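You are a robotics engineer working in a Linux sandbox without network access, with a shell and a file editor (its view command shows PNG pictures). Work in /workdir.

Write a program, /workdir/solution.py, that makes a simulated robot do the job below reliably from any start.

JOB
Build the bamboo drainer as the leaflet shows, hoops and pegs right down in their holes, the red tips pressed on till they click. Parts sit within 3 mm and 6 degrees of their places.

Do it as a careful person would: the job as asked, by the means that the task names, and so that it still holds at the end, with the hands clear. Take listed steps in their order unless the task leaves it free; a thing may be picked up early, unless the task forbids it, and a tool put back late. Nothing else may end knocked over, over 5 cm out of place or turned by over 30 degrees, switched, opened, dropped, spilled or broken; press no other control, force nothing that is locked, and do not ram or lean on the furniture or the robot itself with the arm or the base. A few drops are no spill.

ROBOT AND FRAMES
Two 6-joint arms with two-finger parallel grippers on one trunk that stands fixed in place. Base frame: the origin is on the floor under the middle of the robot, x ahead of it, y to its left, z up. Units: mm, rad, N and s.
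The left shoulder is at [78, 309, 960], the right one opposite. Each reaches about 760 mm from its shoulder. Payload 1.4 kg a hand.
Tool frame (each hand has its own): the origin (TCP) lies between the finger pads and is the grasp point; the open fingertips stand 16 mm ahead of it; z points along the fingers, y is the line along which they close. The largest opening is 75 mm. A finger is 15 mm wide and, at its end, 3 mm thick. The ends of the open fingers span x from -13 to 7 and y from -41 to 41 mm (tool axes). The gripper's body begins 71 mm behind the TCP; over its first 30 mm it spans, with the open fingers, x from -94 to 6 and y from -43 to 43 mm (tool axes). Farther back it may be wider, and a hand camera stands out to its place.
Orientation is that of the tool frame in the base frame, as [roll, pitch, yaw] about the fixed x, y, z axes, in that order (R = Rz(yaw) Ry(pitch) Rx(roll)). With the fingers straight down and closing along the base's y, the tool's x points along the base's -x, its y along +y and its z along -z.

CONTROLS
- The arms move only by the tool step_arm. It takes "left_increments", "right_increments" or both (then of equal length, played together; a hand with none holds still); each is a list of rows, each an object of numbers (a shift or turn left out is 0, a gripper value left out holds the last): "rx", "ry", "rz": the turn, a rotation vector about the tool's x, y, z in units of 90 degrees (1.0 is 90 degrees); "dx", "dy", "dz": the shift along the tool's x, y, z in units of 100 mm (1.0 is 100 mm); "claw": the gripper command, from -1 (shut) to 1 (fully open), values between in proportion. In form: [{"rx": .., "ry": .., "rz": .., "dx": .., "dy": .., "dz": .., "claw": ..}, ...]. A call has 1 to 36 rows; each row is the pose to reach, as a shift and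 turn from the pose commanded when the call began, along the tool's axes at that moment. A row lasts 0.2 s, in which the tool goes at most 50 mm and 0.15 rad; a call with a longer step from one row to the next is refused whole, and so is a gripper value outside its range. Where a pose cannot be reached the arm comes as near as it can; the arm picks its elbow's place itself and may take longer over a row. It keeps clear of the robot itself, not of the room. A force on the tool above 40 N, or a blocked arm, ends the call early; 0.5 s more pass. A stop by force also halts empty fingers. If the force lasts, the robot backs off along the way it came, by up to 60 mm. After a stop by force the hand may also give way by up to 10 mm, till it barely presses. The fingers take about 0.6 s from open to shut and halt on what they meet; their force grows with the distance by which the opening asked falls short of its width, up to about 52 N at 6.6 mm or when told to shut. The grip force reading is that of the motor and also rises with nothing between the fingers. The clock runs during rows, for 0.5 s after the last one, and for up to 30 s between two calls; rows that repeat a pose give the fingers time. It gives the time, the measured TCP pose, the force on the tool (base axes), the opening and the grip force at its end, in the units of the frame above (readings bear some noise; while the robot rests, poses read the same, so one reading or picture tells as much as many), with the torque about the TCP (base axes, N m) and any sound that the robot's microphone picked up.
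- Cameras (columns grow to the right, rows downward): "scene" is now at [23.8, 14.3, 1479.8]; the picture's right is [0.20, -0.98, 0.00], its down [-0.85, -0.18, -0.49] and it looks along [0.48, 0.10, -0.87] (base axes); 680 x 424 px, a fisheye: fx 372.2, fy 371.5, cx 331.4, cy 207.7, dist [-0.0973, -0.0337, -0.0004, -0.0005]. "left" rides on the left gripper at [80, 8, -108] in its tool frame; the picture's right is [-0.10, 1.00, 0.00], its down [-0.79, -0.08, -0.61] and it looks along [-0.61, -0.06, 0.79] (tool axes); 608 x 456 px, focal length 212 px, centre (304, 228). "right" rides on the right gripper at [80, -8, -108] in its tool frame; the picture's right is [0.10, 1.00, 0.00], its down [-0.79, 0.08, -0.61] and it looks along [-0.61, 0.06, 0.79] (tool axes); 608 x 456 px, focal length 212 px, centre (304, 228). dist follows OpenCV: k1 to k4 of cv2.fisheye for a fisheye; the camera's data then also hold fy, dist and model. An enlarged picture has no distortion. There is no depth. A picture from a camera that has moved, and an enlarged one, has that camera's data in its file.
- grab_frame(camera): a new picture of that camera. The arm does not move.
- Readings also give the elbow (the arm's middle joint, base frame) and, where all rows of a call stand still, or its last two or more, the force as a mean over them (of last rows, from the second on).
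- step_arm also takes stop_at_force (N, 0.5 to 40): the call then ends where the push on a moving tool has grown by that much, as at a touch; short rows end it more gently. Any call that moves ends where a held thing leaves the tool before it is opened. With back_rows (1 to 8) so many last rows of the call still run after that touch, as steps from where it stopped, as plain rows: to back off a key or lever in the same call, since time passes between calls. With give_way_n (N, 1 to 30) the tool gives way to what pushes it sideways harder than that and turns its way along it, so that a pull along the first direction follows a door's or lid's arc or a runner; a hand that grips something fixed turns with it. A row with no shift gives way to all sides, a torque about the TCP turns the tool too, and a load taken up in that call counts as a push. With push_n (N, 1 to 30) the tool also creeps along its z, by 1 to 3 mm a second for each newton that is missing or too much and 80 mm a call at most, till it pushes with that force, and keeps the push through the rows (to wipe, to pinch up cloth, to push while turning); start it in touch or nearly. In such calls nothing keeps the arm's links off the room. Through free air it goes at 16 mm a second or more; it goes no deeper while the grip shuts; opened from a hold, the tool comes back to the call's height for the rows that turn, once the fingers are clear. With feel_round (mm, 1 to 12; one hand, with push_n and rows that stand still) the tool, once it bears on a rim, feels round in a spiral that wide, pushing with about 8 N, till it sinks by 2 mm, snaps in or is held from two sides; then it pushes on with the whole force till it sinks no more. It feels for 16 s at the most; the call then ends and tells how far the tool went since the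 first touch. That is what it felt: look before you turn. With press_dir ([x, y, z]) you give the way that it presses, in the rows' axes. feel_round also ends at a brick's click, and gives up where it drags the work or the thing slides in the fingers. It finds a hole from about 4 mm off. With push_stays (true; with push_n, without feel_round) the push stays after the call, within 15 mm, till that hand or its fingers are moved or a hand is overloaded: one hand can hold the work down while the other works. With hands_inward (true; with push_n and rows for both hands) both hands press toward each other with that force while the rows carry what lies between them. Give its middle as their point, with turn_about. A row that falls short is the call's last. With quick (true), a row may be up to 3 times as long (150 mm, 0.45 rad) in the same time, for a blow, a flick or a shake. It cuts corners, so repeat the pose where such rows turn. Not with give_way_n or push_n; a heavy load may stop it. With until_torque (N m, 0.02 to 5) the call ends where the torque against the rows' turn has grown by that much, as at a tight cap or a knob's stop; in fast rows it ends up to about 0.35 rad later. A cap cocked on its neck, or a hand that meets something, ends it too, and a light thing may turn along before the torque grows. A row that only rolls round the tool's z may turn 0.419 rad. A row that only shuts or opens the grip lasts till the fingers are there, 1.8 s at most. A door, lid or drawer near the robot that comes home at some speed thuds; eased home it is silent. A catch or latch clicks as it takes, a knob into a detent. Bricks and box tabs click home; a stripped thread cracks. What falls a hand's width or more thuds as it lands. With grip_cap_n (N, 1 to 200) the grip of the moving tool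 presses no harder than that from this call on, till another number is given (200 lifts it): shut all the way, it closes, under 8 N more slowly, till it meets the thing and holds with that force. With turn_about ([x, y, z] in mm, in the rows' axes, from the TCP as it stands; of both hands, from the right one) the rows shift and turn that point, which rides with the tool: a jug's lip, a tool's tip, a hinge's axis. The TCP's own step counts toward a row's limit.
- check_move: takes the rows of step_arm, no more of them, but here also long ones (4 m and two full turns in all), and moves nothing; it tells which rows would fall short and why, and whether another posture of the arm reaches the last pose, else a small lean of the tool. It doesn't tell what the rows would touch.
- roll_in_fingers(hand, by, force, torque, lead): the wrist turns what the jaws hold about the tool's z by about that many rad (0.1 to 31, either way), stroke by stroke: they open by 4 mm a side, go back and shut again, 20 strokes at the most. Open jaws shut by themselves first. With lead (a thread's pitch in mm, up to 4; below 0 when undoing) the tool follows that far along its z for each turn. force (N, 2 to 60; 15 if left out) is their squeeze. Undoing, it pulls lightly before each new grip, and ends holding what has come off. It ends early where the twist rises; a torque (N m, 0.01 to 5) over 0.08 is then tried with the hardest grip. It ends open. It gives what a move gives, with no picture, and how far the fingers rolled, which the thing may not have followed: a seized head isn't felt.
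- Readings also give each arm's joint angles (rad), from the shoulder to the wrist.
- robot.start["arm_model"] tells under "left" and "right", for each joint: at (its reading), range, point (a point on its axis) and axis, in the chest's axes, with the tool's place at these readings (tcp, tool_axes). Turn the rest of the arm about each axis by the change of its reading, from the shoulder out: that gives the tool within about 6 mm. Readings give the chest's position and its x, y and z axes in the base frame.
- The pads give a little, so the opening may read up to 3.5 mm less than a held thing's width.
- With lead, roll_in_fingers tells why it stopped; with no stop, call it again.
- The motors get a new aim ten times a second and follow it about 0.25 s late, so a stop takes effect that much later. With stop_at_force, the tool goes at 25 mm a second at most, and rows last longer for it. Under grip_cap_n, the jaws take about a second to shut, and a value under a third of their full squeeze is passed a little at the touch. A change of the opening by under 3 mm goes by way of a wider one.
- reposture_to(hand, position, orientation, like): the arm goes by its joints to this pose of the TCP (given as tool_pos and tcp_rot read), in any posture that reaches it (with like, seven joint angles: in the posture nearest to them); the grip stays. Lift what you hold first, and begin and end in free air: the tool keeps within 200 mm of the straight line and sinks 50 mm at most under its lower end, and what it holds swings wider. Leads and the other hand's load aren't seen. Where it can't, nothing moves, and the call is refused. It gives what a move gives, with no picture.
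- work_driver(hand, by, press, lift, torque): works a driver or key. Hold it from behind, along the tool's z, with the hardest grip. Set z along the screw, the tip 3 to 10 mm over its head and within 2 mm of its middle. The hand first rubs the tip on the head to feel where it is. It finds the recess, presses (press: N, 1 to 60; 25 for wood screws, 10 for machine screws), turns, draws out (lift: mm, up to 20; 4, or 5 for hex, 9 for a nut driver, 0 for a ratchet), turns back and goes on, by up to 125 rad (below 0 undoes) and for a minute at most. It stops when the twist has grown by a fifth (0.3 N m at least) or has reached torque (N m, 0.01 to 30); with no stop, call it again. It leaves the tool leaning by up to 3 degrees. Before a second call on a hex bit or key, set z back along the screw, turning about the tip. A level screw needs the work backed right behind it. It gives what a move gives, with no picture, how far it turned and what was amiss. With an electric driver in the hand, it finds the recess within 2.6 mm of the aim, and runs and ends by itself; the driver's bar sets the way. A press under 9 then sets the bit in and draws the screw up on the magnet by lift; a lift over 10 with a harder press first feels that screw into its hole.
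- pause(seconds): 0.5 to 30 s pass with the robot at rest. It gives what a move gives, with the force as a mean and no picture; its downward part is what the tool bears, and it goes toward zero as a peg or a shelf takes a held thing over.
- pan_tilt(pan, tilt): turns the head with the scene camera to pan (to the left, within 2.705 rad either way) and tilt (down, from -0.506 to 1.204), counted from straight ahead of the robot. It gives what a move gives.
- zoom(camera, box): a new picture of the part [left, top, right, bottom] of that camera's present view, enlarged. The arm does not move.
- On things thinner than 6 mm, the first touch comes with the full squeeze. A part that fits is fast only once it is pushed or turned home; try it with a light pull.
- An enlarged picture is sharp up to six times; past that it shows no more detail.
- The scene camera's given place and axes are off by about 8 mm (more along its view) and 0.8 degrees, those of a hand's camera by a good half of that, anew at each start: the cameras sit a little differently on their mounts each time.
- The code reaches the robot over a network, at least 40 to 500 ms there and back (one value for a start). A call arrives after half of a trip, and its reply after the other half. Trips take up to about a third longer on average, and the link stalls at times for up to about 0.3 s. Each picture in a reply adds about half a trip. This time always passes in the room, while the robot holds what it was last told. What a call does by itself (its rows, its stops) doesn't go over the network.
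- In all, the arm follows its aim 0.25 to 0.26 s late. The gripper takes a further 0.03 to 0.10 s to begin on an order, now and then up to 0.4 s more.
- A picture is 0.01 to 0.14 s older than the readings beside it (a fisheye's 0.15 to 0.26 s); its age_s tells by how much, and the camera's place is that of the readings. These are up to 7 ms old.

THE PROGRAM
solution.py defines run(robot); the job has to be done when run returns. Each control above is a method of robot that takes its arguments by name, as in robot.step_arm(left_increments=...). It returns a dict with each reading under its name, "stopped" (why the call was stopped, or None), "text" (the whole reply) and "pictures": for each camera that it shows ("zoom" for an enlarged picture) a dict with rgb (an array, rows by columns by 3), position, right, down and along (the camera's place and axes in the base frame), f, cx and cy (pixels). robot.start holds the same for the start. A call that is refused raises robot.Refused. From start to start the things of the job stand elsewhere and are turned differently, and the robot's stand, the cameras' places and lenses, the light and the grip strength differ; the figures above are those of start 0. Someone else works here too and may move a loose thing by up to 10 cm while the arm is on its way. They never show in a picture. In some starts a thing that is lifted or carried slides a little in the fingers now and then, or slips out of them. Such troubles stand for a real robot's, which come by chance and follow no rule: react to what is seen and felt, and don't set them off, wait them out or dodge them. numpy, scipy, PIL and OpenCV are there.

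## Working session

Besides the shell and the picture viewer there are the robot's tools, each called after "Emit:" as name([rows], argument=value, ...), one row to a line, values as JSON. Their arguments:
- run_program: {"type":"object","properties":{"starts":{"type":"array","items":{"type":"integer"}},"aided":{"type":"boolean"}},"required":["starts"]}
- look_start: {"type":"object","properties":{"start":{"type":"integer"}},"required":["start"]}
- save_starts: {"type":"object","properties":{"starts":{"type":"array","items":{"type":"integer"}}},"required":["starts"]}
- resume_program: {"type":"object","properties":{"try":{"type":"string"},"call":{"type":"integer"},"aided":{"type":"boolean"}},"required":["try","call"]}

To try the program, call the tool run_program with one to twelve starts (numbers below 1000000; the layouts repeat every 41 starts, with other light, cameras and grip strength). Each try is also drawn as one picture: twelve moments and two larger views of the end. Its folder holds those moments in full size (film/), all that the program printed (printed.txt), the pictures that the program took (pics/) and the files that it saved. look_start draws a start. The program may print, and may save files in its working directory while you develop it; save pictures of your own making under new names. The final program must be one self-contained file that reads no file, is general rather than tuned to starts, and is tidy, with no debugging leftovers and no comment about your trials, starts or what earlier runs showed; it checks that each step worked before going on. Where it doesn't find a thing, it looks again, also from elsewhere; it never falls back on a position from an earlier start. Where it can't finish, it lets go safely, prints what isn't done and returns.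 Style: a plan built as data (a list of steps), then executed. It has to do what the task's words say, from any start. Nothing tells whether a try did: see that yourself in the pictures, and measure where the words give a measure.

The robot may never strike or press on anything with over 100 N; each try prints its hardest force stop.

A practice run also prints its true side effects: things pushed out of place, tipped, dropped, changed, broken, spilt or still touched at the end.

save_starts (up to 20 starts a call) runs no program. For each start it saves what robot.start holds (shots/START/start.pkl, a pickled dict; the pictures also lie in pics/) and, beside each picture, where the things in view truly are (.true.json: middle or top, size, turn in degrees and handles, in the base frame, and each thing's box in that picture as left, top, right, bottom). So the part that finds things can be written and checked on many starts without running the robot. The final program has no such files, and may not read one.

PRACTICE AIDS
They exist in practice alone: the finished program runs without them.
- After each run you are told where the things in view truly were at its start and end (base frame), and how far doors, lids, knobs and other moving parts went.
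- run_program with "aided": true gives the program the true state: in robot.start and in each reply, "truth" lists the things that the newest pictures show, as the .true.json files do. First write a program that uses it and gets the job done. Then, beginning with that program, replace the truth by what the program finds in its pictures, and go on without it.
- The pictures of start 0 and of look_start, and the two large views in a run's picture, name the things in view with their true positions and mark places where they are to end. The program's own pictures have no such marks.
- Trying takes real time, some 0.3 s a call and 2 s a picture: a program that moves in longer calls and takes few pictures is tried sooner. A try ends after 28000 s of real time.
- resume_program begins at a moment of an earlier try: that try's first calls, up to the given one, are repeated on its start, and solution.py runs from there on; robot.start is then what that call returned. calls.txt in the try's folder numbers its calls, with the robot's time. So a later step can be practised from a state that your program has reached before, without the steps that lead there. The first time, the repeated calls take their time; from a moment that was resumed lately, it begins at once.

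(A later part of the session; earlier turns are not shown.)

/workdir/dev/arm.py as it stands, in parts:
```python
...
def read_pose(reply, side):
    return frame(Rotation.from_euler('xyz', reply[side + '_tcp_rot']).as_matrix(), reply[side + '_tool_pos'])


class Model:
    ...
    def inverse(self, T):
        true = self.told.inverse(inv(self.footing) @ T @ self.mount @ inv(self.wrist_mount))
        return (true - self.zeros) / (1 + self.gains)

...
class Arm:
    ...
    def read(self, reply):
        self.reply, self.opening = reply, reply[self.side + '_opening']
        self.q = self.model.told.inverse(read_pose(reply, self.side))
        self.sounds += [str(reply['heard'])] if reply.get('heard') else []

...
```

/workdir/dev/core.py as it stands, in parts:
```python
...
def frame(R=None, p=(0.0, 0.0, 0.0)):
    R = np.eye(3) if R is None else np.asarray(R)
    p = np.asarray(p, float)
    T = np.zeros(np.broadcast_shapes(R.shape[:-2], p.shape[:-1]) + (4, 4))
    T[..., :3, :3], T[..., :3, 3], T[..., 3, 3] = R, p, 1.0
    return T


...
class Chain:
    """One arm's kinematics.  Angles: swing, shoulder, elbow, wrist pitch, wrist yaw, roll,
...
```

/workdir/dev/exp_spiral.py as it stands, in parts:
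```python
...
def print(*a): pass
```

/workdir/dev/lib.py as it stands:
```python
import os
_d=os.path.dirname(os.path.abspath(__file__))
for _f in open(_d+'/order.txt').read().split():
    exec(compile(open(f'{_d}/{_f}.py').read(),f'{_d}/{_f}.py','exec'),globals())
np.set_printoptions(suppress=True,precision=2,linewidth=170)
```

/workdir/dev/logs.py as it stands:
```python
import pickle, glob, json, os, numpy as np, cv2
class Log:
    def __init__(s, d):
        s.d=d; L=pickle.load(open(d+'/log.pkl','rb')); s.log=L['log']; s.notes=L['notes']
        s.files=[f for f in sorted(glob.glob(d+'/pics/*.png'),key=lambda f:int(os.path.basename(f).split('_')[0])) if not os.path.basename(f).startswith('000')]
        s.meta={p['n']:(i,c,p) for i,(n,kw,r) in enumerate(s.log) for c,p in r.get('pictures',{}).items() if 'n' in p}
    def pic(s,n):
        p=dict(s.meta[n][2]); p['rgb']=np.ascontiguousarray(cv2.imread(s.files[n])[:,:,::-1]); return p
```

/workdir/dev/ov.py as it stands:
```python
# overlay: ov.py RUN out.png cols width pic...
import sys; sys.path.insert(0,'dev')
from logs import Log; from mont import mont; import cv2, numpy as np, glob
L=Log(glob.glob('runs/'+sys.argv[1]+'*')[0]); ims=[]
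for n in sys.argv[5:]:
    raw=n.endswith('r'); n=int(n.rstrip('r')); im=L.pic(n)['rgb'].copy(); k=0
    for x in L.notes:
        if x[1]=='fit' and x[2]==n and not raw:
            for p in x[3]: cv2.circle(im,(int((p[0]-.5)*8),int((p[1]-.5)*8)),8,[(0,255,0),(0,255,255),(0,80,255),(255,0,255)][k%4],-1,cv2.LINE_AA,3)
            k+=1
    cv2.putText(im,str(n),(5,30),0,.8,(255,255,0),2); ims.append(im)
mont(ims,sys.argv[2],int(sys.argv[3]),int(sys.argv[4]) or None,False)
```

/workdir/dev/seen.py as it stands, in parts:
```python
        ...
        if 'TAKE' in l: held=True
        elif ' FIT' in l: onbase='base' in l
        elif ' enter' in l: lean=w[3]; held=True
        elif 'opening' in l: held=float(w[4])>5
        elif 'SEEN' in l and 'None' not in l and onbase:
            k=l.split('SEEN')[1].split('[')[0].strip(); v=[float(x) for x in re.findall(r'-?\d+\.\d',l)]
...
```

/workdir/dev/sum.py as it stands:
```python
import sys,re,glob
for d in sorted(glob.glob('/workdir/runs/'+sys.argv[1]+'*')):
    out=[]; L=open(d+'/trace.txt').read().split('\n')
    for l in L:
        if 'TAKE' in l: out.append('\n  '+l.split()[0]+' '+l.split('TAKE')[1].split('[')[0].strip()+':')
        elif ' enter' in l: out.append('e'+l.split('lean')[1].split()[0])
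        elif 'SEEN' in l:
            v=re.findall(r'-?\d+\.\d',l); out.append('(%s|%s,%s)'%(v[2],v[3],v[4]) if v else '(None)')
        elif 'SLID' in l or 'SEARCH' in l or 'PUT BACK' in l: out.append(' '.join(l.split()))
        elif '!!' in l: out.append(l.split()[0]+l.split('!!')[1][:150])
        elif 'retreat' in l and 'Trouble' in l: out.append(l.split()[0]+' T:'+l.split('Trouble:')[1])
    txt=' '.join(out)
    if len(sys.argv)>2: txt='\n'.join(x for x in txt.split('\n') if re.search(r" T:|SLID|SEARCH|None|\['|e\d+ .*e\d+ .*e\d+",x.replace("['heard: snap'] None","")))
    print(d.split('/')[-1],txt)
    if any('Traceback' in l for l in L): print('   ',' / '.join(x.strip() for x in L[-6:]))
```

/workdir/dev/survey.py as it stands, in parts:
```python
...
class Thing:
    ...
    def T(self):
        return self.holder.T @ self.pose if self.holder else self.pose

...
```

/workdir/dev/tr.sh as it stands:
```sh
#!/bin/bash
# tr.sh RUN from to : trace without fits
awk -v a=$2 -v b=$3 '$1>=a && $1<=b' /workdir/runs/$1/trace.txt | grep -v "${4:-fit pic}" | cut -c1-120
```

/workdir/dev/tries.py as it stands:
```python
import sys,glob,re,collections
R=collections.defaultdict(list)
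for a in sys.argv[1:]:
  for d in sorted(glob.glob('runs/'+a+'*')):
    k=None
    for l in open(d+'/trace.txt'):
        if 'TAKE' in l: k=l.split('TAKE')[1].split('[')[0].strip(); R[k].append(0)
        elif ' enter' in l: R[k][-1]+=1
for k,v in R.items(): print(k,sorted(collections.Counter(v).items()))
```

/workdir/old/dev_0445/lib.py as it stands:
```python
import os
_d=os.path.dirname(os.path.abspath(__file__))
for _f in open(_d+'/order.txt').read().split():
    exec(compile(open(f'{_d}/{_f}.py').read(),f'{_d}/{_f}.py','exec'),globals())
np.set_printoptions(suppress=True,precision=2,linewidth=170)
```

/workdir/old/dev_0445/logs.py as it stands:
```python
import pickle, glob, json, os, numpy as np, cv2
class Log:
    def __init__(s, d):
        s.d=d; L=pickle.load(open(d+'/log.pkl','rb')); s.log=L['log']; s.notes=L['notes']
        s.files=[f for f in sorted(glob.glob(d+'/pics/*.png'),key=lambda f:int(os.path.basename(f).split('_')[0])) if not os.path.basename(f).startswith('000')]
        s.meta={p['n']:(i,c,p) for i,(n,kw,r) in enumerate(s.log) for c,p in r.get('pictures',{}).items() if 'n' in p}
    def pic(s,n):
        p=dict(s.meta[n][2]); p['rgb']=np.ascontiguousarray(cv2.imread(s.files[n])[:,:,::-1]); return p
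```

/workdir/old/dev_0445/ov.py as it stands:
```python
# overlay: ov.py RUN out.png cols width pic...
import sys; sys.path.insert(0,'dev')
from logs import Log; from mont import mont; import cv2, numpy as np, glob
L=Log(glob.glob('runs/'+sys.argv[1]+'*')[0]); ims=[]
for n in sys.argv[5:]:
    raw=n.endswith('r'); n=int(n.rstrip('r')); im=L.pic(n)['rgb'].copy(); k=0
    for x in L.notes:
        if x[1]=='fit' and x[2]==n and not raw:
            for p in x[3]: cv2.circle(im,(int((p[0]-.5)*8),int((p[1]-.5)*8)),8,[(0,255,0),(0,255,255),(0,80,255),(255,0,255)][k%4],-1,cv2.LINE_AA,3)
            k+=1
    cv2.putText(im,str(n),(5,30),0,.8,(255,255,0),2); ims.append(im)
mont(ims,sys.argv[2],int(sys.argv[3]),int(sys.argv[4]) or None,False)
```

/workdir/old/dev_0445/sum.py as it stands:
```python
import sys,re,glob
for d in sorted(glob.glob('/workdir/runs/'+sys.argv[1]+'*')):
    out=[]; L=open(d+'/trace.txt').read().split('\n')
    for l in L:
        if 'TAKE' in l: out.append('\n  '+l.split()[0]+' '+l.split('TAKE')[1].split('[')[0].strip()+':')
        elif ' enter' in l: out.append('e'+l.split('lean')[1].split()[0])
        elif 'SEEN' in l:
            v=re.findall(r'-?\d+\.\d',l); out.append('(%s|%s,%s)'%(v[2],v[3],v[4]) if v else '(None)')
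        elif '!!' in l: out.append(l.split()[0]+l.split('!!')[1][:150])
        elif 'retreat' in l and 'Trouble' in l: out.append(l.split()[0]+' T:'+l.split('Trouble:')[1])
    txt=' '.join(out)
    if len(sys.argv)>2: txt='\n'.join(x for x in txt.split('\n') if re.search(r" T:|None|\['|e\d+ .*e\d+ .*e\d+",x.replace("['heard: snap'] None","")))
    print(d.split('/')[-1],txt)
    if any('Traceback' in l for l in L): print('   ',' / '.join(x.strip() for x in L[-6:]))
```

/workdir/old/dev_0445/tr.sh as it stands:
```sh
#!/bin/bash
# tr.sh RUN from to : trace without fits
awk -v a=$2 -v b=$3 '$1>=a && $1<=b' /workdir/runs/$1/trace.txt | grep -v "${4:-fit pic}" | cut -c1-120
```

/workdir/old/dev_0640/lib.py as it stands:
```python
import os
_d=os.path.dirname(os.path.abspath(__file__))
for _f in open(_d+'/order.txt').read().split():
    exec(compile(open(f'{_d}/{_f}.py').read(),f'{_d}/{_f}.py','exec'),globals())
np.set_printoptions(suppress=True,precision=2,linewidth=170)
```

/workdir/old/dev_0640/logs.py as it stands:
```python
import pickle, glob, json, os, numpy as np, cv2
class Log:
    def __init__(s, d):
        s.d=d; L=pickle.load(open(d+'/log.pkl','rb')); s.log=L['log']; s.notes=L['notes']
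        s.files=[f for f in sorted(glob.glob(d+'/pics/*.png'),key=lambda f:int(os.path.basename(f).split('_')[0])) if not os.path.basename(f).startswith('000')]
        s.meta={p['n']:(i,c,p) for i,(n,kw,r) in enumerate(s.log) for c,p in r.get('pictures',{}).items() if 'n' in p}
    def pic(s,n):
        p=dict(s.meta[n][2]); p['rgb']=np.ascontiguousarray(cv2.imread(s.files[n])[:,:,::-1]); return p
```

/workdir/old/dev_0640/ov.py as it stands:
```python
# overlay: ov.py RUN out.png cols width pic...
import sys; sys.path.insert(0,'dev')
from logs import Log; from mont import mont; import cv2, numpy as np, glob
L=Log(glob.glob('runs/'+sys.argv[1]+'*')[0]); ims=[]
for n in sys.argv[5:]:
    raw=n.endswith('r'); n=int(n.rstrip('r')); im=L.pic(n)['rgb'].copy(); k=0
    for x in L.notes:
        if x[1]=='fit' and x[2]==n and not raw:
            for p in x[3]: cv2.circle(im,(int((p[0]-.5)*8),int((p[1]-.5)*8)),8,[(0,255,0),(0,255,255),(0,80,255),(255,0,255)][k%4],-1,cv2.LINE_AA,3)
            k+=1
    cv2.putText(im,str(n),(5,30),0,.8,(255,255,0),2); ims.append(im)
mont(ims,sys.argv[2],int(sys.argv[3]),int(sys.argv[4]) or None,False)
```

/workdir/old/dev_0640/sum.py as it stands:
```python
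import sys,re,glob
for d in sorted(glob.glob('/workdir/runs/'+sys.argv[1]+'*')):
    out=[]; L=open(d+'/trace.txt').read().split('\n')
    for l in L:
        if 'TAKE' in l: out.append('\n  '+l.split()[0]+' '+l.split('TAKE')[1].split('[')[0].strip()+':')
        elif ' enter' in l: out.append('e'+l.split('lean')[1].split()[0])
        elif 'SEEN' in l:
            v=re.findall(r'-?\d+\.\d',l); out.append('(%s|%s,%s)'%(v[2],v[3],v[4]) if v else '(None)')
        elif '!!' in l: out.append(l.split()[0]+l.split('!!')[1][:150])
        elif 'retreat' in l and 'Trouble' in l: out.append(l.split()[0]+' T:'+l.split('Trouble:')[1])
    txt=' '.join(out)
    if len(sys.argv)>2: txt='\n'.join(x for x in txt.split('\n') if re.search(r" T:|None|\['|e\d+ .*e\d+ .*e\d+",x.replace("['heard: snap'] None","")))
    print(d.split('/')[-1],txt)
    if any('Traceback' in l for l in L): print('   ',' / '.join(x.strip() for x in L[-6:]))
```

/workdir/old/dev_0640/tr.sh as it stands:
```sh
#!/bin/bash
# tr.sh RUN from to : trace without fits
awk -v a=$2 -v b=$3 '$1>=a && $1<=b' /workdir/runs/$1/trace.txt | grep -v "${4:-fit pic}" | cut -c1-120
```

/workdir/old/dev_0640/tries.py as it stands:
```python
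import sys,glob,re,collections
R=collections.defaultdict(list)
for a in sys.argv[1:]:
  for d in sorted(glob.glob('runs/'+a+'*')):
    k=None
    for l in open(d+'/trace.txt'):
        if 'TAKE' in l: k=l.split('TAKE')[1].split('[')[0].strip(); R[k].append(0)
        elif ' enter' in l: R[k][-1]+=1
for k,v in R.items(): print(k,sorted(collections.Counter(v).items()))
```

```bash
cd /workdir; ls runs | tr '\n' ' '; python3 dev/seen.py 020 021 022 023 024 025 2>&1 | grep -v True | cut -c1-900;  python3 dev/seen.py 020 021 022 023 024 025 2>&1 | grep True | python3 -c "
import sys,re
for l in sys.stdin:
    print(l.split('|')[0], [x for x in eval(l.split('odd:')[1]) if x[1]>1])"
```

```text
002_start1 003_start0 004_start0 005_start0 006_start0 006_start14 006_start2 007_start0 008_start0 009_start0 010_start0 011_start0 012_start0 013_start0 014_start1 014_start11 014_start17 014_start18 014_start19 014_start3 014_start5 014_start8 015_start5 016_start5 017_start5 017_start8 018_start5 018_start8 019_start5 019_start8 020_start0 020_start1 020_start2 020_start5 021_start0 021_start1 021_start2 021_start5 022_start3 022_start4 022_start5 022_start6 022_start7 022_start9 023_start1 023_start10 023_start11 023_start12 023_start13 023_start14 023_start15 023_start16 023_start17 023_start18 023_start19 023_start2 024_start10 025_start1 025_start10 025_start12 025_start15 026_start10 026_start12 027_start1 027_start11 027_start13 027_start14 027_start15 027_start17 027_start18 027_start19 027_start2 027_start6 Traceback (most recent call last):
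  File "/workdir/dev/seen.py", line 8, in <module>
  File "/workdir/dev/logs.py", line 4, in __init__
    s.d=d; L=pickle.load(open(d+'/log.pkl','rb')); s.log=L['log']; s.notes=L['notes']
                         ~~~~^^^^^^^^^^^^^^^^^^^
FileNotFoundError: [Errno 2] No such file or directory: '/workdir/runs/024_start10/log.pkl'Traceback (most recent call last):
  File "<string>", line 4, in <module>
    print(l.split('|')[0], [x for x in eval(l.split('odd:')[1]) if x[1]>1])
                                            ~~~~~~~~~~~~~~~^^^
IndexError: list index out of range
```

```bash
cd /workdir; python3 dev/sum.py 027_start14 | grep -A3 "522 short" | sed 's/\[.stopped[^]]*\] stopped in row . (right hand): the arm was blocked//g; s/T: stopped in row . (right hand): the arm was blocked/BLK/g' | cut -c1-900; bash dev/tr.sh 027_start14 858 885 'fit pic\|slack';  bash dev/tr.sh 027_start14 531 545 'slack'; bash dev/tr.sh 027_start17 227 262 'slack' | grep -v settle
```

```text
  522 short peg: 537 SLID [3.7 3.2 -0.2][-1.3 2.0 -0.0] sup 0.88 e44 e44 (2.0|0.9,-1.2) 585  585 BLK (2.9|-1.8,1.7) e42 (3.2|1.3,-1.0) 620  620 BLK (1.8|0.6,-0.3) e43 (2.7|-0.2,0.5) 653  653 BLK (5.6|0.5,-0.6) e43 e44 e44 (3.1|0.9,0.2) 748  748 BLK (3.9|2.2,-0.2) e45 (3.2|1.3,-0.3) 783  783 BLK (4.7|0.8,-1.2) e44 e44 826  826 BLK (4.1|2.8,-0.5) 836  836 BLK (3.8|2.5,-0.7) 842 T: the short peg does not go into its place e45 (-0.9|0.5,-0.8) (0.0|-0.4,0.2) 
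  878 red tip: e45 916 ['heard: snap'] None 
  926 red tip: e39 961 ['heard: snap'] None 
  971 red tip: e29 999 ['heard: snap'] None 
860   wriggle [0.2 0.6 4.5][0.1 -0.1 0.2] F [-4 -2 -1]
860   corr [0.0 0.0 -0.0] bias [0.0 0.0 0.0]
861   bear 0.0 [0.3 0.4 4.3][0.1 -0.1 0.2] F [-1 -1 1]
862   bear 3.0 [-0.0 -0.3 2.7][-0.0 0.1 0.2] F [3 2 1]
863   bear 3.0 [-0.7 0.9 -0.2][0.0 0.1 0.2] F [-1 0 3]
864   bear 3.0 [0.1 0.1 -1.7][0.0 0.1 0.0] F [0 1 4]
865   bear 3.0 [0.1 0.2 -1.4][0.0 0.1 0.0] F [2 0 5]
866   bear 6.0 [-0.3 -1.2 -2.6][-0.0 0.2 -0.1] F [0 0 10]
867   bear 6.0 [-0.8 -0.2 -2.8][-0.0 0.2 0.0] F [0 1 9]
868   bear 0.0 [1.0 -0.1 -0.7][0.2 0.0 -0.1] F [-6 -3 3]
870   settle True [0.5 0.8 1.1][0.1 -0.2 -0.0]
871   look [1.2 0.9 -0.9][0.1 -0.2 -0.1] ERR [3.0 2.0 -0.4] tilt true 4 mine 0
871  SEEN short peg [0.0 0.2 -0.9][0.5 -0.8 -0.0]
872   opening 31.8 grip 0.0
874  SEEN short peg [-0.3 0.2 0.0][-0.4 0.2 0.0]
878 TAKE red tip [484 -412 779] lean 45 right 
884   settle True [-1.7 1.6 1.5][-0.0 0.2 0.0]
531   opening 12.6 grip 53.7
534    fit pic 169 solids 5 sup 0.72 n 92 moved [1.1 -0.8 0.4][0.2 0.8 -0.0]
534 FIT [4.7 -47.9 -16.0] base [0.0 0.0 1.0]
536    fit pic 170 solids 5 sup 0.78 n 69 moved [0.3 0.3 -0.1][0.2 -0.2 0.0]
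537    fit pic 171 solids 5 sup 0.75 n 92 moved [0.4 0.4 -0.1][0.1 -0.0 0.0]
537   SLID [3.7 3.2 -0.2][-1.3 2.0 -0.0] sup 0.88
537    fit pic 170 solids 86 sup 0.82 n 243 moved [-1.2 2.4 -0.3][-0.0 0.0 0.2]
537   look  ERR [2.6 1.0 -0.4] tilt true 5 mine 2
539    fit pic 172 solids 5 sup 0.86 n 66 moved [0.3 0.3 -0.0][-0.2 0.2 -0.2]
539    fit pic 172 solids 86 sup 0.79 n 492 moved [1.0 -0.5 0.1][-0.1 0.4 0.1]
539   look  ERR [2.8 1.8 -0.0] tilt true 3 mine 0
541    fit pic 173 solids 5 sup 0.90 n 66 moved [0.2 0.3 -0.0][-0.2 0.2 -0.0]
541    fit pic 173 solids 86 sup 0.80 n 524 moved [0.8 -1.6 -0.6][0.0 0.1 -0.1]
541   look  ERR [3.0 1.6 -0.2] tilt true 3 mine 0
541  enter lean 44 [-0.4 2.5 39.3][0.1 -0.2 0.2]
543   settle True [0.2 -0.3 -0.2][-0.5 -0.1 -0.5]
544    fit pic 174 solids 5 sup 0.90 n 71 moved [0.1 0.1 -0.1][-0.2 0.2 -0.0]
544    fit pic 174 solids 2 sup 0.81 n 73 moved [1.0 1.3 0.1][0.0 -0.0 -0.1]
544   look [-0.5 -1.1 22.2][-0.6 0.1 -0.5] ERR [2.3 0.6 0.7] tilt true 3 mine 1
227 TAKE low hoop [406 251 785] lean 31 left 
229    fit pic 92 solids 14 sup 0.82 n 173 moved [0.9 -0.7 0.2][0.3 -0.1 -0.3]
231    fit pic 93 solids 14 sup 0.83 n 200 moved [-0.0 -0.2 -0.2][0.1 0.1 -0.0]
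233    fit pic 94 solids 14 sup 0.85 n 195 moved [0.3 0.5 -0.3][-0.0 0.0 0.0]
236   opening 4.4 grip 53.6
239    fit pic 95 solids 13 sup 0.51 n 135 moved [0.1 0.1 -1.0][-2.1 -3.5 -2.1]
239 FIT [-74.2 0.0 -18.0] base [0.0 0.0 1.0]
239  retreat Trouble: the low hoop cannot be brought to its place as it is held
244 FIT [-74.2 0.0 -18.0] base [0.0 0.0 1.0]
244  retreat Trouble: the low hoop cannot be brought to its place as it is held
245  PUT BACK
245 FIT [-66.0 -60.0 -17.0] hoop packing [0.0 0.0 1.0]
247    fit pic 99 solids 13 sup 0.84 n 120 moved [-0.0 -0.0 -0.2][0.0 -0.2 0.0]
247    fit pic 99 solids 1 sup 0.92 n 71 moved [0.5 -0.6 0.6][0.3 -0.3 -0.3]
247   look  ERR [0.0 -0.5 -0.3] tilt true 1 mine 1
249    fit pic 100 solids 13 sup 0.84 n 120 moved [-0.0 -0.0 -0.1][0.0 -0.0 -0.0]
249    fit pic 100 solids 1 sup 0.92 n 102 moved [-0.2 -0.2 -0.3][0.0 0.2 -0.0]
249   look  ERR [-0.4 -0.4 -0.6] tilt true 1 mine 1
251    fit pic 101 solids 13 sup 0.88 n 115 moved [-0.0 -0.0 -0.1][0.0 -0.0 0.0]
251    fit pic 101 solids 1 sup 0.90 n 98 moved [0.1 0.3 0.0][-0.0 0.1 0.1]
251   look  ERR [-0.8 -0.8 -0.3] tilt true 0 mine 1
251  enter lean 24 [0.4 -0.4 35.2][0.2 -0.1 -0.0]
257    fit pic 102 solids 13 sup 0.86 n 139 moved [-0.1 -0.0 0.0][-0.0 0.0 -0.0]
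257    fit pic 102 solids 1 sup 0.93 n 68 moved [-0.1 0.5 -0.0][0.0 0.0 0.0]
257   look [0.9 -0.8 24.5][0.1 0.1 -0.0] ERR [-0.2 -1.2 -0.0] tilt true 0 mine 0
```

```bash
cd /workdir; python3 dev/ov.py 027_start14 /tmp/a.png 3 600 169 171 171r; python3 dev/ov.py 027_start17 /tmp/b.png 3 600 95 95r 99; python3 -c "
import cv2,numpy as np
cv2.imwrite('/tmp/o.png',np.vstack([cv2.imread('/tmp/a.png'),cv2.imread('/tmp/b.png')]))"; python3 dev/seen.py 020 021 022 023 025 2>&1 | python3 -c "
import sys,re
for l in sys.stdin:
    if 'odd' in l: print(l.split('|')[0], [x for x in eval(l.split('odd:')[1]) if x[1]>('True' in l)])
    else: print(l)"
```

```text
(no output)
```

View /tmp/o.png

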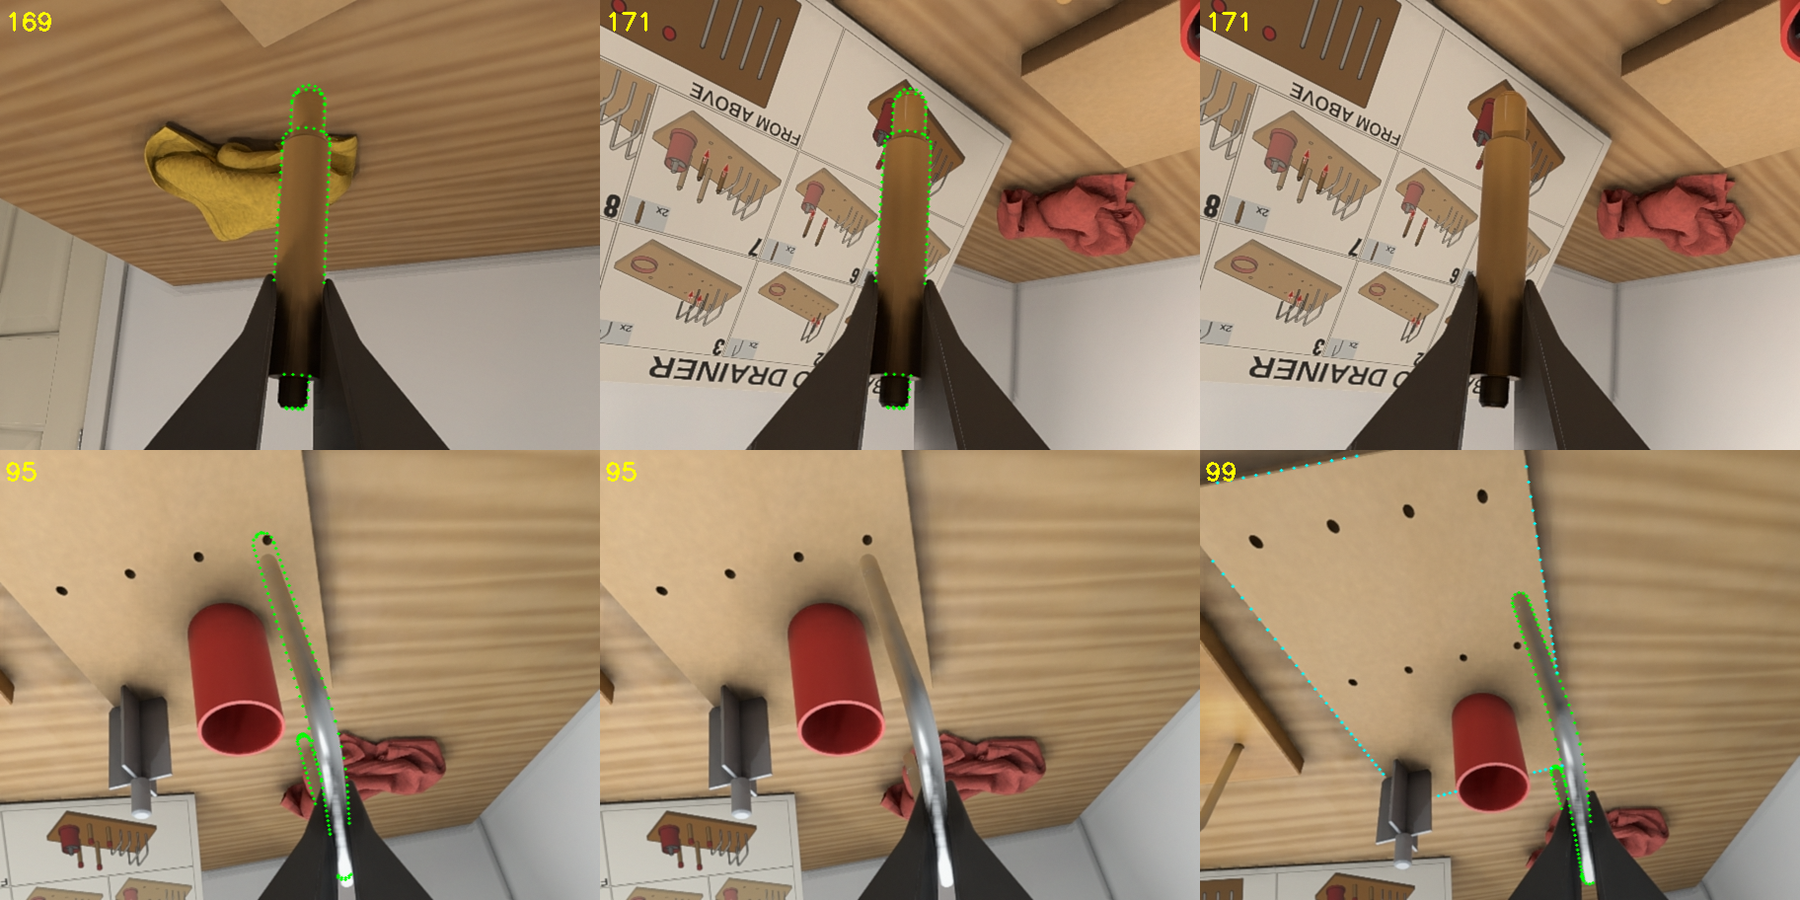

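```bash
cd /workdir; for r in 020 021 022 023 025; do echo $r; python3 dev/seen.py $r 2>&1 | tail -12 | cut -c1-200 | head -4; done; grep -m3 SEEN runs/023_start1/trace.txt
```

```text
020
021
022
023
025
119  SEEN tall hoop [0.1 0.2 2.5][0.4 0.7 -0.1]
128  SEEN tall hoop [0.2 0.2 0.4][0.1 0.0 -0.1]
131  SEEN tall hoop [0.3 0.3 -0.6][1.6 -1.5 -0.1]
```

```bash
cd /workdir; sed -i "s/onbase='base' in l/onbase='packing' not in l/" dev/seen.py; python3 dev/seen.py 020 021 022 023 025 2>&1 | python3 -c "
import sys,re
for l in sys.stdin:
    if 'odd' in l: print(l.split('|')[0], [x for x in eval(l.split('odd:')[1]) if x[1]>('True' in l)])
    else: print(l)"; for s in 026_start10 027_start1 027_start19 027_start2 027_start6; do grep -B40 -A6 SLID runs/$s/trace.txt | grep "SLID\|ERR\|TAKE" | cut -c1-110 | grep -B1 -A1 SLID; done
```

```text
Traceback (most recent call last):

  File "/workdir/dev/seen.py", line 17, in <module>

    i=int(w[0]); t=next(r['truth'] for _,_,r in L.log[:i][::-1] if 'truth' in r)

                   ~~~~^^^^^^^^^^^^^^^^^^^^^^^^^^^^^^^^^^^^^^^^^^^^^^^^^^^^^^^^^

StopIteration

265 TAKE cup [566 430 803] lean 25 left 
277   SLID [1.4 2.2 0.8][-0.2 -0.1 -0.0] sup 0.80
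279   look  ERR [2.5 -0.6 0.2] tilt true 1 mine 2
--
494 TAKE short peg [514 -195 790] lean 0 right 
508   SLID [0.4 -3.0 0.8][-0.8 -0.2 -0.1] sup 0.81
511   look  ERR [0.5 1.5 -0.2] tilt true 5 mine 5
279 TAKE cup [510 301 802] lean 30 left 
291   SLID [2.8 -0.2 -0.7][-0.0 0.3 0.0] sup 0.90
293   look  ERR [1.3 -0.7 -0.5] tilt true 3 mine 3
494 TAKE short peg [511 -226 792] lean 35 right 
506   SLID [3.1 -1.3 -0.1][0.6 1.4 0.0] sup 0.84
508   look  ERR [-0.7 -0.2 1.1] tilt true 4 mine 2
111   look [-0.6 1.2 23.7][0.6 0.1 -0.1] ERR [0.7 1.3 -1.7] tilt true 1 mine 1
136   SLID [1.3 -3.5 -5.7][1.6 4.5 -0.4] sup 0.91
136   look [-1.3 -0.0 -6.5][1.5 3.5 -0.4] ERR [0.5 -0.9 -7.0] tilt true 2 mine 4
--
213   look [0.3 -0.4 24.7][0.1 -0.1 0.1] ERR [1.0 -0.0 -1.5] tilt true 0 mine 0
230   SLID [0.8 -2.9 -2.8][-1.0 1.1 -0.9] sup 0.90
230   look [1.5 -4.3 -4.0][-1.0 0.4 -0.7] ERR [1.5 -3.2 -4.2] tilt true 1 mine 1
192   look [0.5 0.8 23.6][0.6 -0.4 -0.1] ERR [1.1 -0.4 -0.6] tilt true 1 mine 1
207   SLID [2.7 -1.2 -3.1][-1.0 0.2 -0.4] sup 0.92
207   look [3.6 -1.0 -3.5][-0.8 -0.0 -0.5] ERR [4.5 -2.3 -4.7] tilt true 1 mine 1
```

```bash
cd /workdir; cat > /tmp/c.py <<'E'
import sys; sys.path.insert(0,'/workdir/dev')
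from logs import Log; import cv2, numpy as np
out=[]
for run,n in (('027_start14',171),('027_start14',169),('027_start14',174)):
    L=Log('/workdir/runs/'+run); im=L.pic(n)['rgb'][:,:,::-1]
    f=[x for x in L.notes if x[1]=='fit' and x[2]==n][0]; px=f[3]
    col=[]
    for c in (px[px[:,1].argmin()]+[0,30],px[px[:,1].argmax()]+[0,-25]):
        x0,y0=int(c[0]-45),int(c[1]-45); crop=cv2.resize(np.clip(im[y0:y0+90,x0:x0+90]*1.3,0,255).astype(np.uint8),None,fx=5,fy=5,interpolation=cv2.INTER_CUBIC)
        for p in px: cv2.circle(crop,(int((p[0]-x0)*5),int((p[1]-y0)*5)),2,(0,255,0),-1)
        col.append(crop)
    out.append(np.vstack(col))
h=min(o.shape[0] for o in out)
cv2.imwrite('/tmp/o.png',np.hstack([o[:h] for o in out]))
E
python3 /tmp/c.py; sed -i "s/t=next(r\['truth'\] for _,_,r in L.log\[:i\]\[::-1\] if 'truth' in r)/t=next((r['truth'] for _,_,r in L.log[:i][::-1] if 'truth' in r),None)\n            if t is None: break/" dev/seen.py;  python3 dev/seen.py 020 021 022 023 025 2>&1 | python3 -c "
import sys,re
for l in sys.stdin:
    if 'odd' in l: print(l.split('|')[0], [x for x in eval(l.split('odd:')[1]) if x[1]>('True' in l)])
    else: print(l)"
```

```text
Traceback (most recent call last):

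  File "/workdir/dev/seen.py", line 20, in <module>

    m=[x['centre'][2]-Z[k][1] for x in t if x['name']==Z[k][0] and np.linalg.norm(np.subtract(x['centre'],b['centre'])[:2])<160]

                                                       ~^^^

KeyError: 'red tip'
```

View /tmp/o.png

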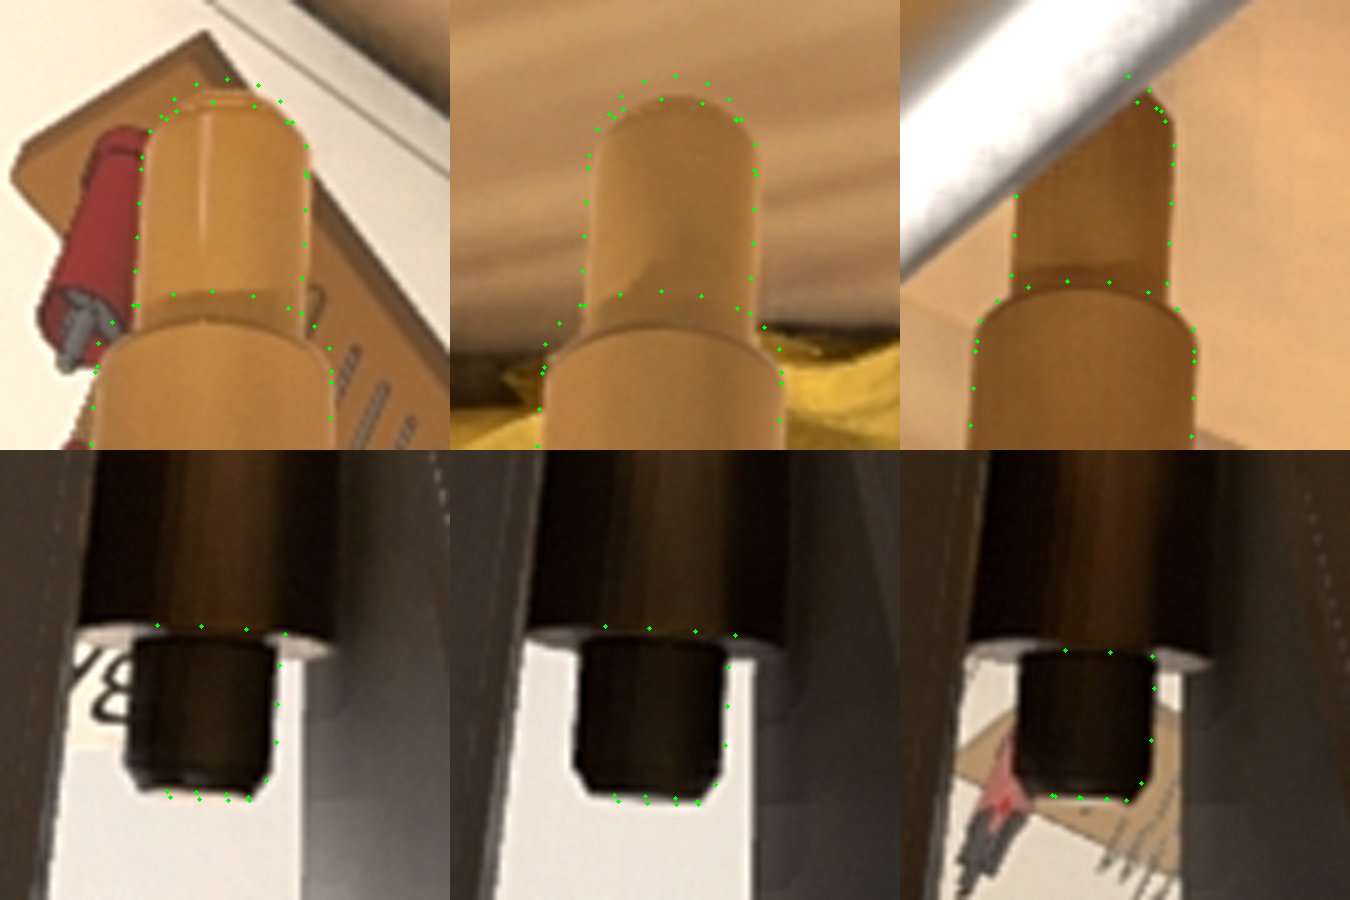

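```bash
cd /workdir; sed -i "s/and 'None' not in l and onbase/and 'None' not in l and 'tip' not in l and onbase/" dev/seen.py;  python3 dev/seen.py 020 021 022 023 025 2>&1 | python3 -c "
import sys,re
for l in sys.stdin:
    if 'odd' in l: print(l.split('|')[0], [x for x in eval(l.split('odd:')[1]) if x[1]>('True' in l)])
    else: print(l)"
```

```text
('cup', False) 21 mean -0.1 sd 0.4  []
('cup', True) 25 mean -0.1 sd 0.4  [(1.8, 2.0, '40', 'start7', 262), (3.9, 4.0, '53', 'tart18', 409), (3.6, 3.0, '53', 'tart18', 418)]
('divider', False) 21 mean 0.2 sd 0.4  []
('divider', True) 32 mean 0.5 sd 0.7  [(2.0, 2.0, '45', 'tart11', 369), (3.3, 2.0, '59', 'tart17', 402), (3.1, 2.0, '59', 'tart17', 412), (3.0, 2.0, '59', 'tart17', 480), (3.7, 3.0, '59', 'tart17', 488)]
('long peg', False) 42 mean -0.5 sd 0.7  []
('long peg', True) 44 mean -1.9 sd 0.8  [(0.3, 2.0, '26', 'start1', 558), (2.6, 3.0, '9', 'tart19', 613)]
('low hoop', False) 42 mean 0.1 sd 0.6  []
('low hoop', True) 44 mean -0.2 sd 0.5  [(1.7, 2.0, '32', 'start0', 303)]
('short peg', False) 42 mean -0.2 sd 1.1  []
('short peg', True) 42 mean -1.6 sd 1.0  []
('tall hoop', False) 42 mean -0.6 sd 0.6  []
('tall hoop', True) 46 mean -0.6 sd 0.8  [(1.0, 2.0, '51', 'start0', 112), (4.9, 6.0, '31', 'start2', 133), (1.1, 5.0, '31', 'start2', 150), (3.4, 4.0, '13', 'start3', 105), (2.5, 3.0, '21', 'start1', 119), (4.0, 5.0, '18', 'start1', 173)]
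```

```bash
cd /workdir; cat > dev/lean.py <<'E'
# final offsets of the hoops along the base's x, by tilt
import sys,re,glob,collections; sys.path.insert(0,'/workdir/dev')
from logs import Log; import numpy as np
R=collections.defaultdict(list)
for a in sys.argv[1:]:
  for d in sorted(glob.glob('/workdir/runs/'+a+'*')):
    L=Log(d); T=[r['truth'] for _,_,r in L.log if 'truth' in r]
    for name,rows,z in (('tall plate hoop',(-138.15,-106.15),805),('low plate hoop',(-74.15,-42.15),787)):
      for row in rows:
        for t in T[::-1]:
            b=[x for x in t if x['name']=='drainer base']
            if not b: continue
            b=b[0]; y=np.radians(b['yaw']); found=False
            for x in t:
                if x['name']==name and x['centre'][2]==z:
                    o=np.subtract(x['centre'],b['centre'])[:2]@[np.cos(y),np.sin(y)]-row
                    if abs(o)<8: R[name,x['tilt']].append(round(o,1)); found=True
            if found: break
for k,v in sorted(R.items()): print(k,len(v),'mean|o| %.2f mean %.2f'%(np.abs(v).mean(),np.mean(v)),[float(x) for x in v] if k[1]>1 else '')
E
python3 dev/lean.py 020 021 022 023 025 026 027
```

```text
('low plate hoop', 0) 57 mean|o| 0.36 mean 0.07 
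('low plate hoop', 2) 4 mean|o| 1.65 mean -1.65 [-1.1, -1.9, -1.9, -1.7]
('low plate hoop', 3) 5 mean|o| 1.22 mean -1.22 [-1.3, -0.8, -1.6, -1.5, -0.9]
('tall plate hoop', 0) 34 mean|o| 0.34 mean 0.09 
('tall plate hoop', 1) 4 mean|o| 1.38 mean -0.62 
('tall plate hoop', 2) 3 mean|o| 1.90 mean -0.50 [-1.4, 2.1, -2.2]
('tall plate hoop', 3) 25 mean|o| 2.34 mean -0.81 [-2.5, -2.2, -1.7, 2.0, -2.6, -2.7, -2.5, 3.0, -2.1, 2.1, 2.7, -2.1, 2.7, 2.2, -2.0, -2.0, 2.4, -3.1, -2.9, -2.3, -2.1, 2.1, -2.9, -2.0, -1.7]
```

```bash
cd /workdir; cat > dev/lean2.py <<'E'
# course of the hoops' tilts
import sys,re,glob,collections; sys.path.insert(0,'/workdir/dev')
from logs import Log; import numpy as np
for a in sys.argv[1:]:
  for d in sorted(glob.glob('/workdir/runs/'+a+'*')):
    L=Log(d); T=[(i,r['truth']) for i,(_,_,r) in enumerate(L.log) if 'truth' in r]; b=next(x for _,t in T for x in t if x['name']=='drainer base'); y=np.radians(b['yaw']); line=d[-7:]
    tr=open(d+'/trace.txt').read().split('\n')
    for name,rows,z in (('tall plate hoop',(-138.15,-106.15),805),('low plate hoop',(-74.15,-42.15),787)):
      for row in rows:
        h=[]
        for i,t in T:
            for x in t:
                if x['name']==name and abs(x['centre'][2]-z)<3:
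                    o=np.subtract(x['centre'],b['centre'])[:2]@[np.cos(y),np.sin(y)]-row
                    if abs(o)<8 and np.linalg.norm(np.subtract(x['centre'],b['centre'])[:2])<150 and (not h or h[-1][1]!=x['tilt']): h.append((i,x['tilt']))
        line+=' | '+' '.join('%d:%d'%x for x in h)
    print(line)
E
python3 dev/lean2.py 026 027
```

```text
start10 | 153:1 159:0 | 115:1 122:2 555:1 | 242:0 257:2 734:0 | 197:1 201:0
start12 | 133:1 141:0 142:2 144:0 | 177:1 187:0 | 225:1 226:0 227:1 229:2 236:0 | 275:1 281:0
_start1 | 116:2 118:1 123:0 | 157:0 | 253:0 | 203:2 205:1 212:0
start11 | 179:2 181:1 188:2 360:3 | 115:1 117:0 121:2 687:3 | 263:1 270:0 | 224:1 229:0
start13 | 117:2 118:1 122:2 128:3 | 163:0 165:2 176:0 | 211:1 212:0 213:2 | 280:0 283:1 290:3 407:2
start14 | 116:1 126:0 | 166:0 170:1 176:0 | 214:1 218:0 | 259:1 267:0
start15 | 119:1 120:0 121:1 420:2 | 170:1 176:3 | 215:0 | 262:1 263:0 265:1 267:0
start17 | 159:0 172:1 175:2 720:3 | 116:1 124:0 | 345:0 | 212:0 215:1 218:0
start18 | 156:0 160:2 386:1 | 111:1 119:0 300:2 378:3 | 292:2 293:1 300:2 684:0 | 222:0 225:1 228:0
start19 | 166:0 167:1 174:0 | 214:1 216:0 218:1 220:2 346:3 | 256:0 | 306:0
_start2 | 121:1 126:0 128:1 129:2 130:3 131:2 136:3 | 172:0 174:1 181:0 | 220:2 221:1 222:0 223:1 230:0 | 275:0
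_start6 | 115:0 119:1 236:0 | 155:0 | 200:0 202:1 207:0 | 241:0 246:2 436:0
```

```bash
cd /workdir; cat > /tmp/s.py <<'E'
import sys; sys.path.insert(0,'/workdir/dev')
from lib import *
from logs import Log
L=Log('/workdir/runs/'+sys.argv[1]); side=sys.argv[2]; st=L.log[0][2]
ch=Chain(st['arm_model'][side],np.array(st['chest position']))
aim=read_pose(st,side); np.set_printoptions(precision=2,suppress=True,linewidth=150)
for i,(n,kw,r) in enumerate(L.log):
    if n=='step_arm' and side+'_increments' in kw and 'refused' not in r:
        w=kw[side+'_increments'][-1]
        aim=aim@frame(Rotation.from_rotvec(np.array([w['rx'],w['ry'],w['rz']])*np.pi/2).as_matrix(),np.array([w['dx'],w['dy'],w['dz']])*100)
        if r['stopped']: aim=read_pose(r,side)
        if int(sys.argv[3])<=i<=int(sys.argv[4]):
            q=ch.inverse(read_pose(r,side)); a=ch.inverse(aim)
            print(i,len(kw[side+'_increments']),'q',np.degrees(q),'aim-q',np.degrees(a-q),'F',r[side+'_force'])
print(np.degrees(ch.low),np.degrees(ch.high))
E
python3 /tmp/s.py 027_start13 right 474 486; for f in runs/02[67]*/trace.txt; do grep slack $f | sed 's/.*slack //; s/\] .*/]/' ; done | sort | uniq -c | sort -rn | head
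```

```text
475 18 q [  46.75   47.81  -53.21   -5.25    2.72 -101.44] aim-q [ 0.35  0.94 -1.13  0.8   0.03 -0.22] F [-0.4, -0.9, -0.9]
477 10 q [  46.92   59.49  -51.3   -10.09    3.04 -101.98] aim-q [-0.    2.21 -2.73  1.23  0.28 -0.1 ] F [-2.6, -3.0, -1.0]
479 4 q [  46.99   61.67  -49.47  -13.96    3.   -101.63] aim-q [-0.09 -0.69  0.75 -0.93  0.5   0.17] F [2.2, 2.7, 0.4]
481 3 q [  46.5    62.13  -46.59  -16.34    3.44 -101.46] aim-q [-0.06 -1.15 -0.19 -0.27  0.24  0.2 ] F [2.4, 3.4, -0.1]
482 3 q [  46.84   61.32  -45.71  -16.92    3.19 -101.39] aim-q [ 0.13 -1.14 -0.38 -0.01 -0.16  0.36] F [1.9, 0.3, -0.6]
483 2 q [  46.83   60.87  -45.69  -16.96    3.33 -101.03] aim-q [ 0.14 -0.69 -1.1   0.62  0.33  0.27] F [3.5, 4.4, 0.0]
485 19 q [  46.83   49.65  -55.56   -6.3     2.81 -100.91] aim-q [ 0.2  -0.23 -0.02  0.13 -0.5   0.28] F [-1.6, -2.5, -2.0]
486 36 q [-28.88  -2.71 -16.45 -10.69   0.01 -17.7 ] aim-q [-0.65 -0.55  0.14 -0.27 -0.01  0.16] F [1.2, 0.2, 2.6]
[-148.    -88.    -67.64 -178.    -88.   -118.  ] [173. 118.  85.  -2.  88. 118.]
    277 [3]
    228 [2 3]
    206 [2]
     25 [4]
     20 [0]
     15 [3 4]
      7 [3 5]
      6 [5]
      3 [2 3 5]
      3 [0 5]
```

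```bash
cd /workdir; cat > dev/settles.py <<'E'
import sys,re,glob,numpy as np,collections
for a in sys.argv[1:]:
    R=collections.defaultdict(list)
    for f in glob.glob('/workdir/runs/'+a+'*/trace.txt'):
        L=[l for l in open(f) if 'fit pic' not in l and 'slack' not in l]
        for l,nx in zip(L,L[1:]):
            if ' settle ' in l:
                w=nx.split()[1]; v=np.array([float(x) for x in re.findall(r'-?\d+\.\d',l)])
                R[w].append(('False' in l,np.linalg.norm(v[:2]),abs(v[2]),np.linalg.norm(v[3:])))
    for k,v in sorted(R.items()):
        v=np.array(v,float); print(a,'before',k,len(v),'False %.2f'%v[:,0].mean(),'xy pct50/90/99',np.percentile(v[:,1],[50,90,99]).round(1),'z',np.percentile(v[:,2],[50,90,99]).round(1),'rot',np.percentile(v[:,3],[50,90,99]).round(1))
E
python3 dev/settles.py 023 027; python3 dev/tries.py 023; python3 dev/tries.py 026 027
```

```text
023 before look 464 False 0.26 xy pct50/90/99 [0.7 1.3 2.8] z [1.  1.7 2.9] rot [0.4 0.7 1.1]
023 before opening 181 False 0.06 xy pct50/90/99 [0.7 1.2 1.7] z [0.7 1.2 1.4] rot [0.3 0.6 1. ]
023 before retreat 12 False 0.17 xy pct50/90/99 [0.7 0.8 0.9] z [1.4 1.8 1.9] rot [0.7 1.  1. ]
023 before settle 152 False 0.00 xy pct50/90/99 [1.  1.8 2.2] z [0.7 1.9 2.4] rot [0.3 0.5 1.1]
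023 before wriggle 279 False 0.37 xy pct50/90/99 [0.7 1.5 3.5] z [1.  1.9 4.6] rot [0.5 0.9 1.3]
027 before SLID 3 False 0.67 xy pct50/90/99 [1.3 2.9 3.2] z [0.9 1.1 1.1] rot [0.6 1.  1. ]
027 before look 359 False 0.25 xy pct50/90/99 [0.7 1.6 3.2] z [1.  1.6 2.7] rot [0.4 0.7 1.1]
027 before opening 179 False 0.07 xy pct50/90/99 [0.8 1.3 3.4] z [0.7 1.3 1.5] rot [0.4 0.7 1.2]
027 before retreat 16 False 0.50 xy pct50/90/99 [0.7 1.6 2.7] z [1.2 2.6 3.7] rot [0.6 0.8 1.1]
027 before settle 143 False 0.00 xy pct50/90/99 [1.1 1.8 2.4] z [0.9 1.9 2.5] rot [0.3 0.5 0.9]
027 before wriggle 187 False 0.32 xy pct50/90/99 [0.7 1.3 2.6] z [0.8 1.8 2.9] rot [0.5 0.8 1.4]
tall hoop [(1, 15), (2, 3), (3, 3), (7, 1)]
low hoop [(1, 12), (2, 5), (4, 4), (8, 1)]
cup [(0, 2), (1, 8), (2, 3)]
divider [(1, 9), (2, 2), (7, 1)]
long peg [(1, 12), (2, 7), (4, 3)]
short peg [(0, 5), (1, 11), (2, 4), (3, 2), (4, 1), (5, 1), (6, 1), (8, 1), (13, 1), (16, 1)]
red tip [(0, 7), (1, 21), (2, 11), (3, 2)]
tall hoop [(1, 22), (2, 1), (3, 1)]
low hoop [(1, 21), (2, 4)]
cup [(0, 1), (1, 12)]
divider [(1, 11), (2, 1)]
long peg [(1, 21), (2, 2), (3, 1)]
short peg [(1, 17), (2, 4), (3, 4), (5, 1), (7, 2), (11, 1), (12, 1)]
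red tip [(0, 2), (1, 41), (2, 2), (3, 1)]
```

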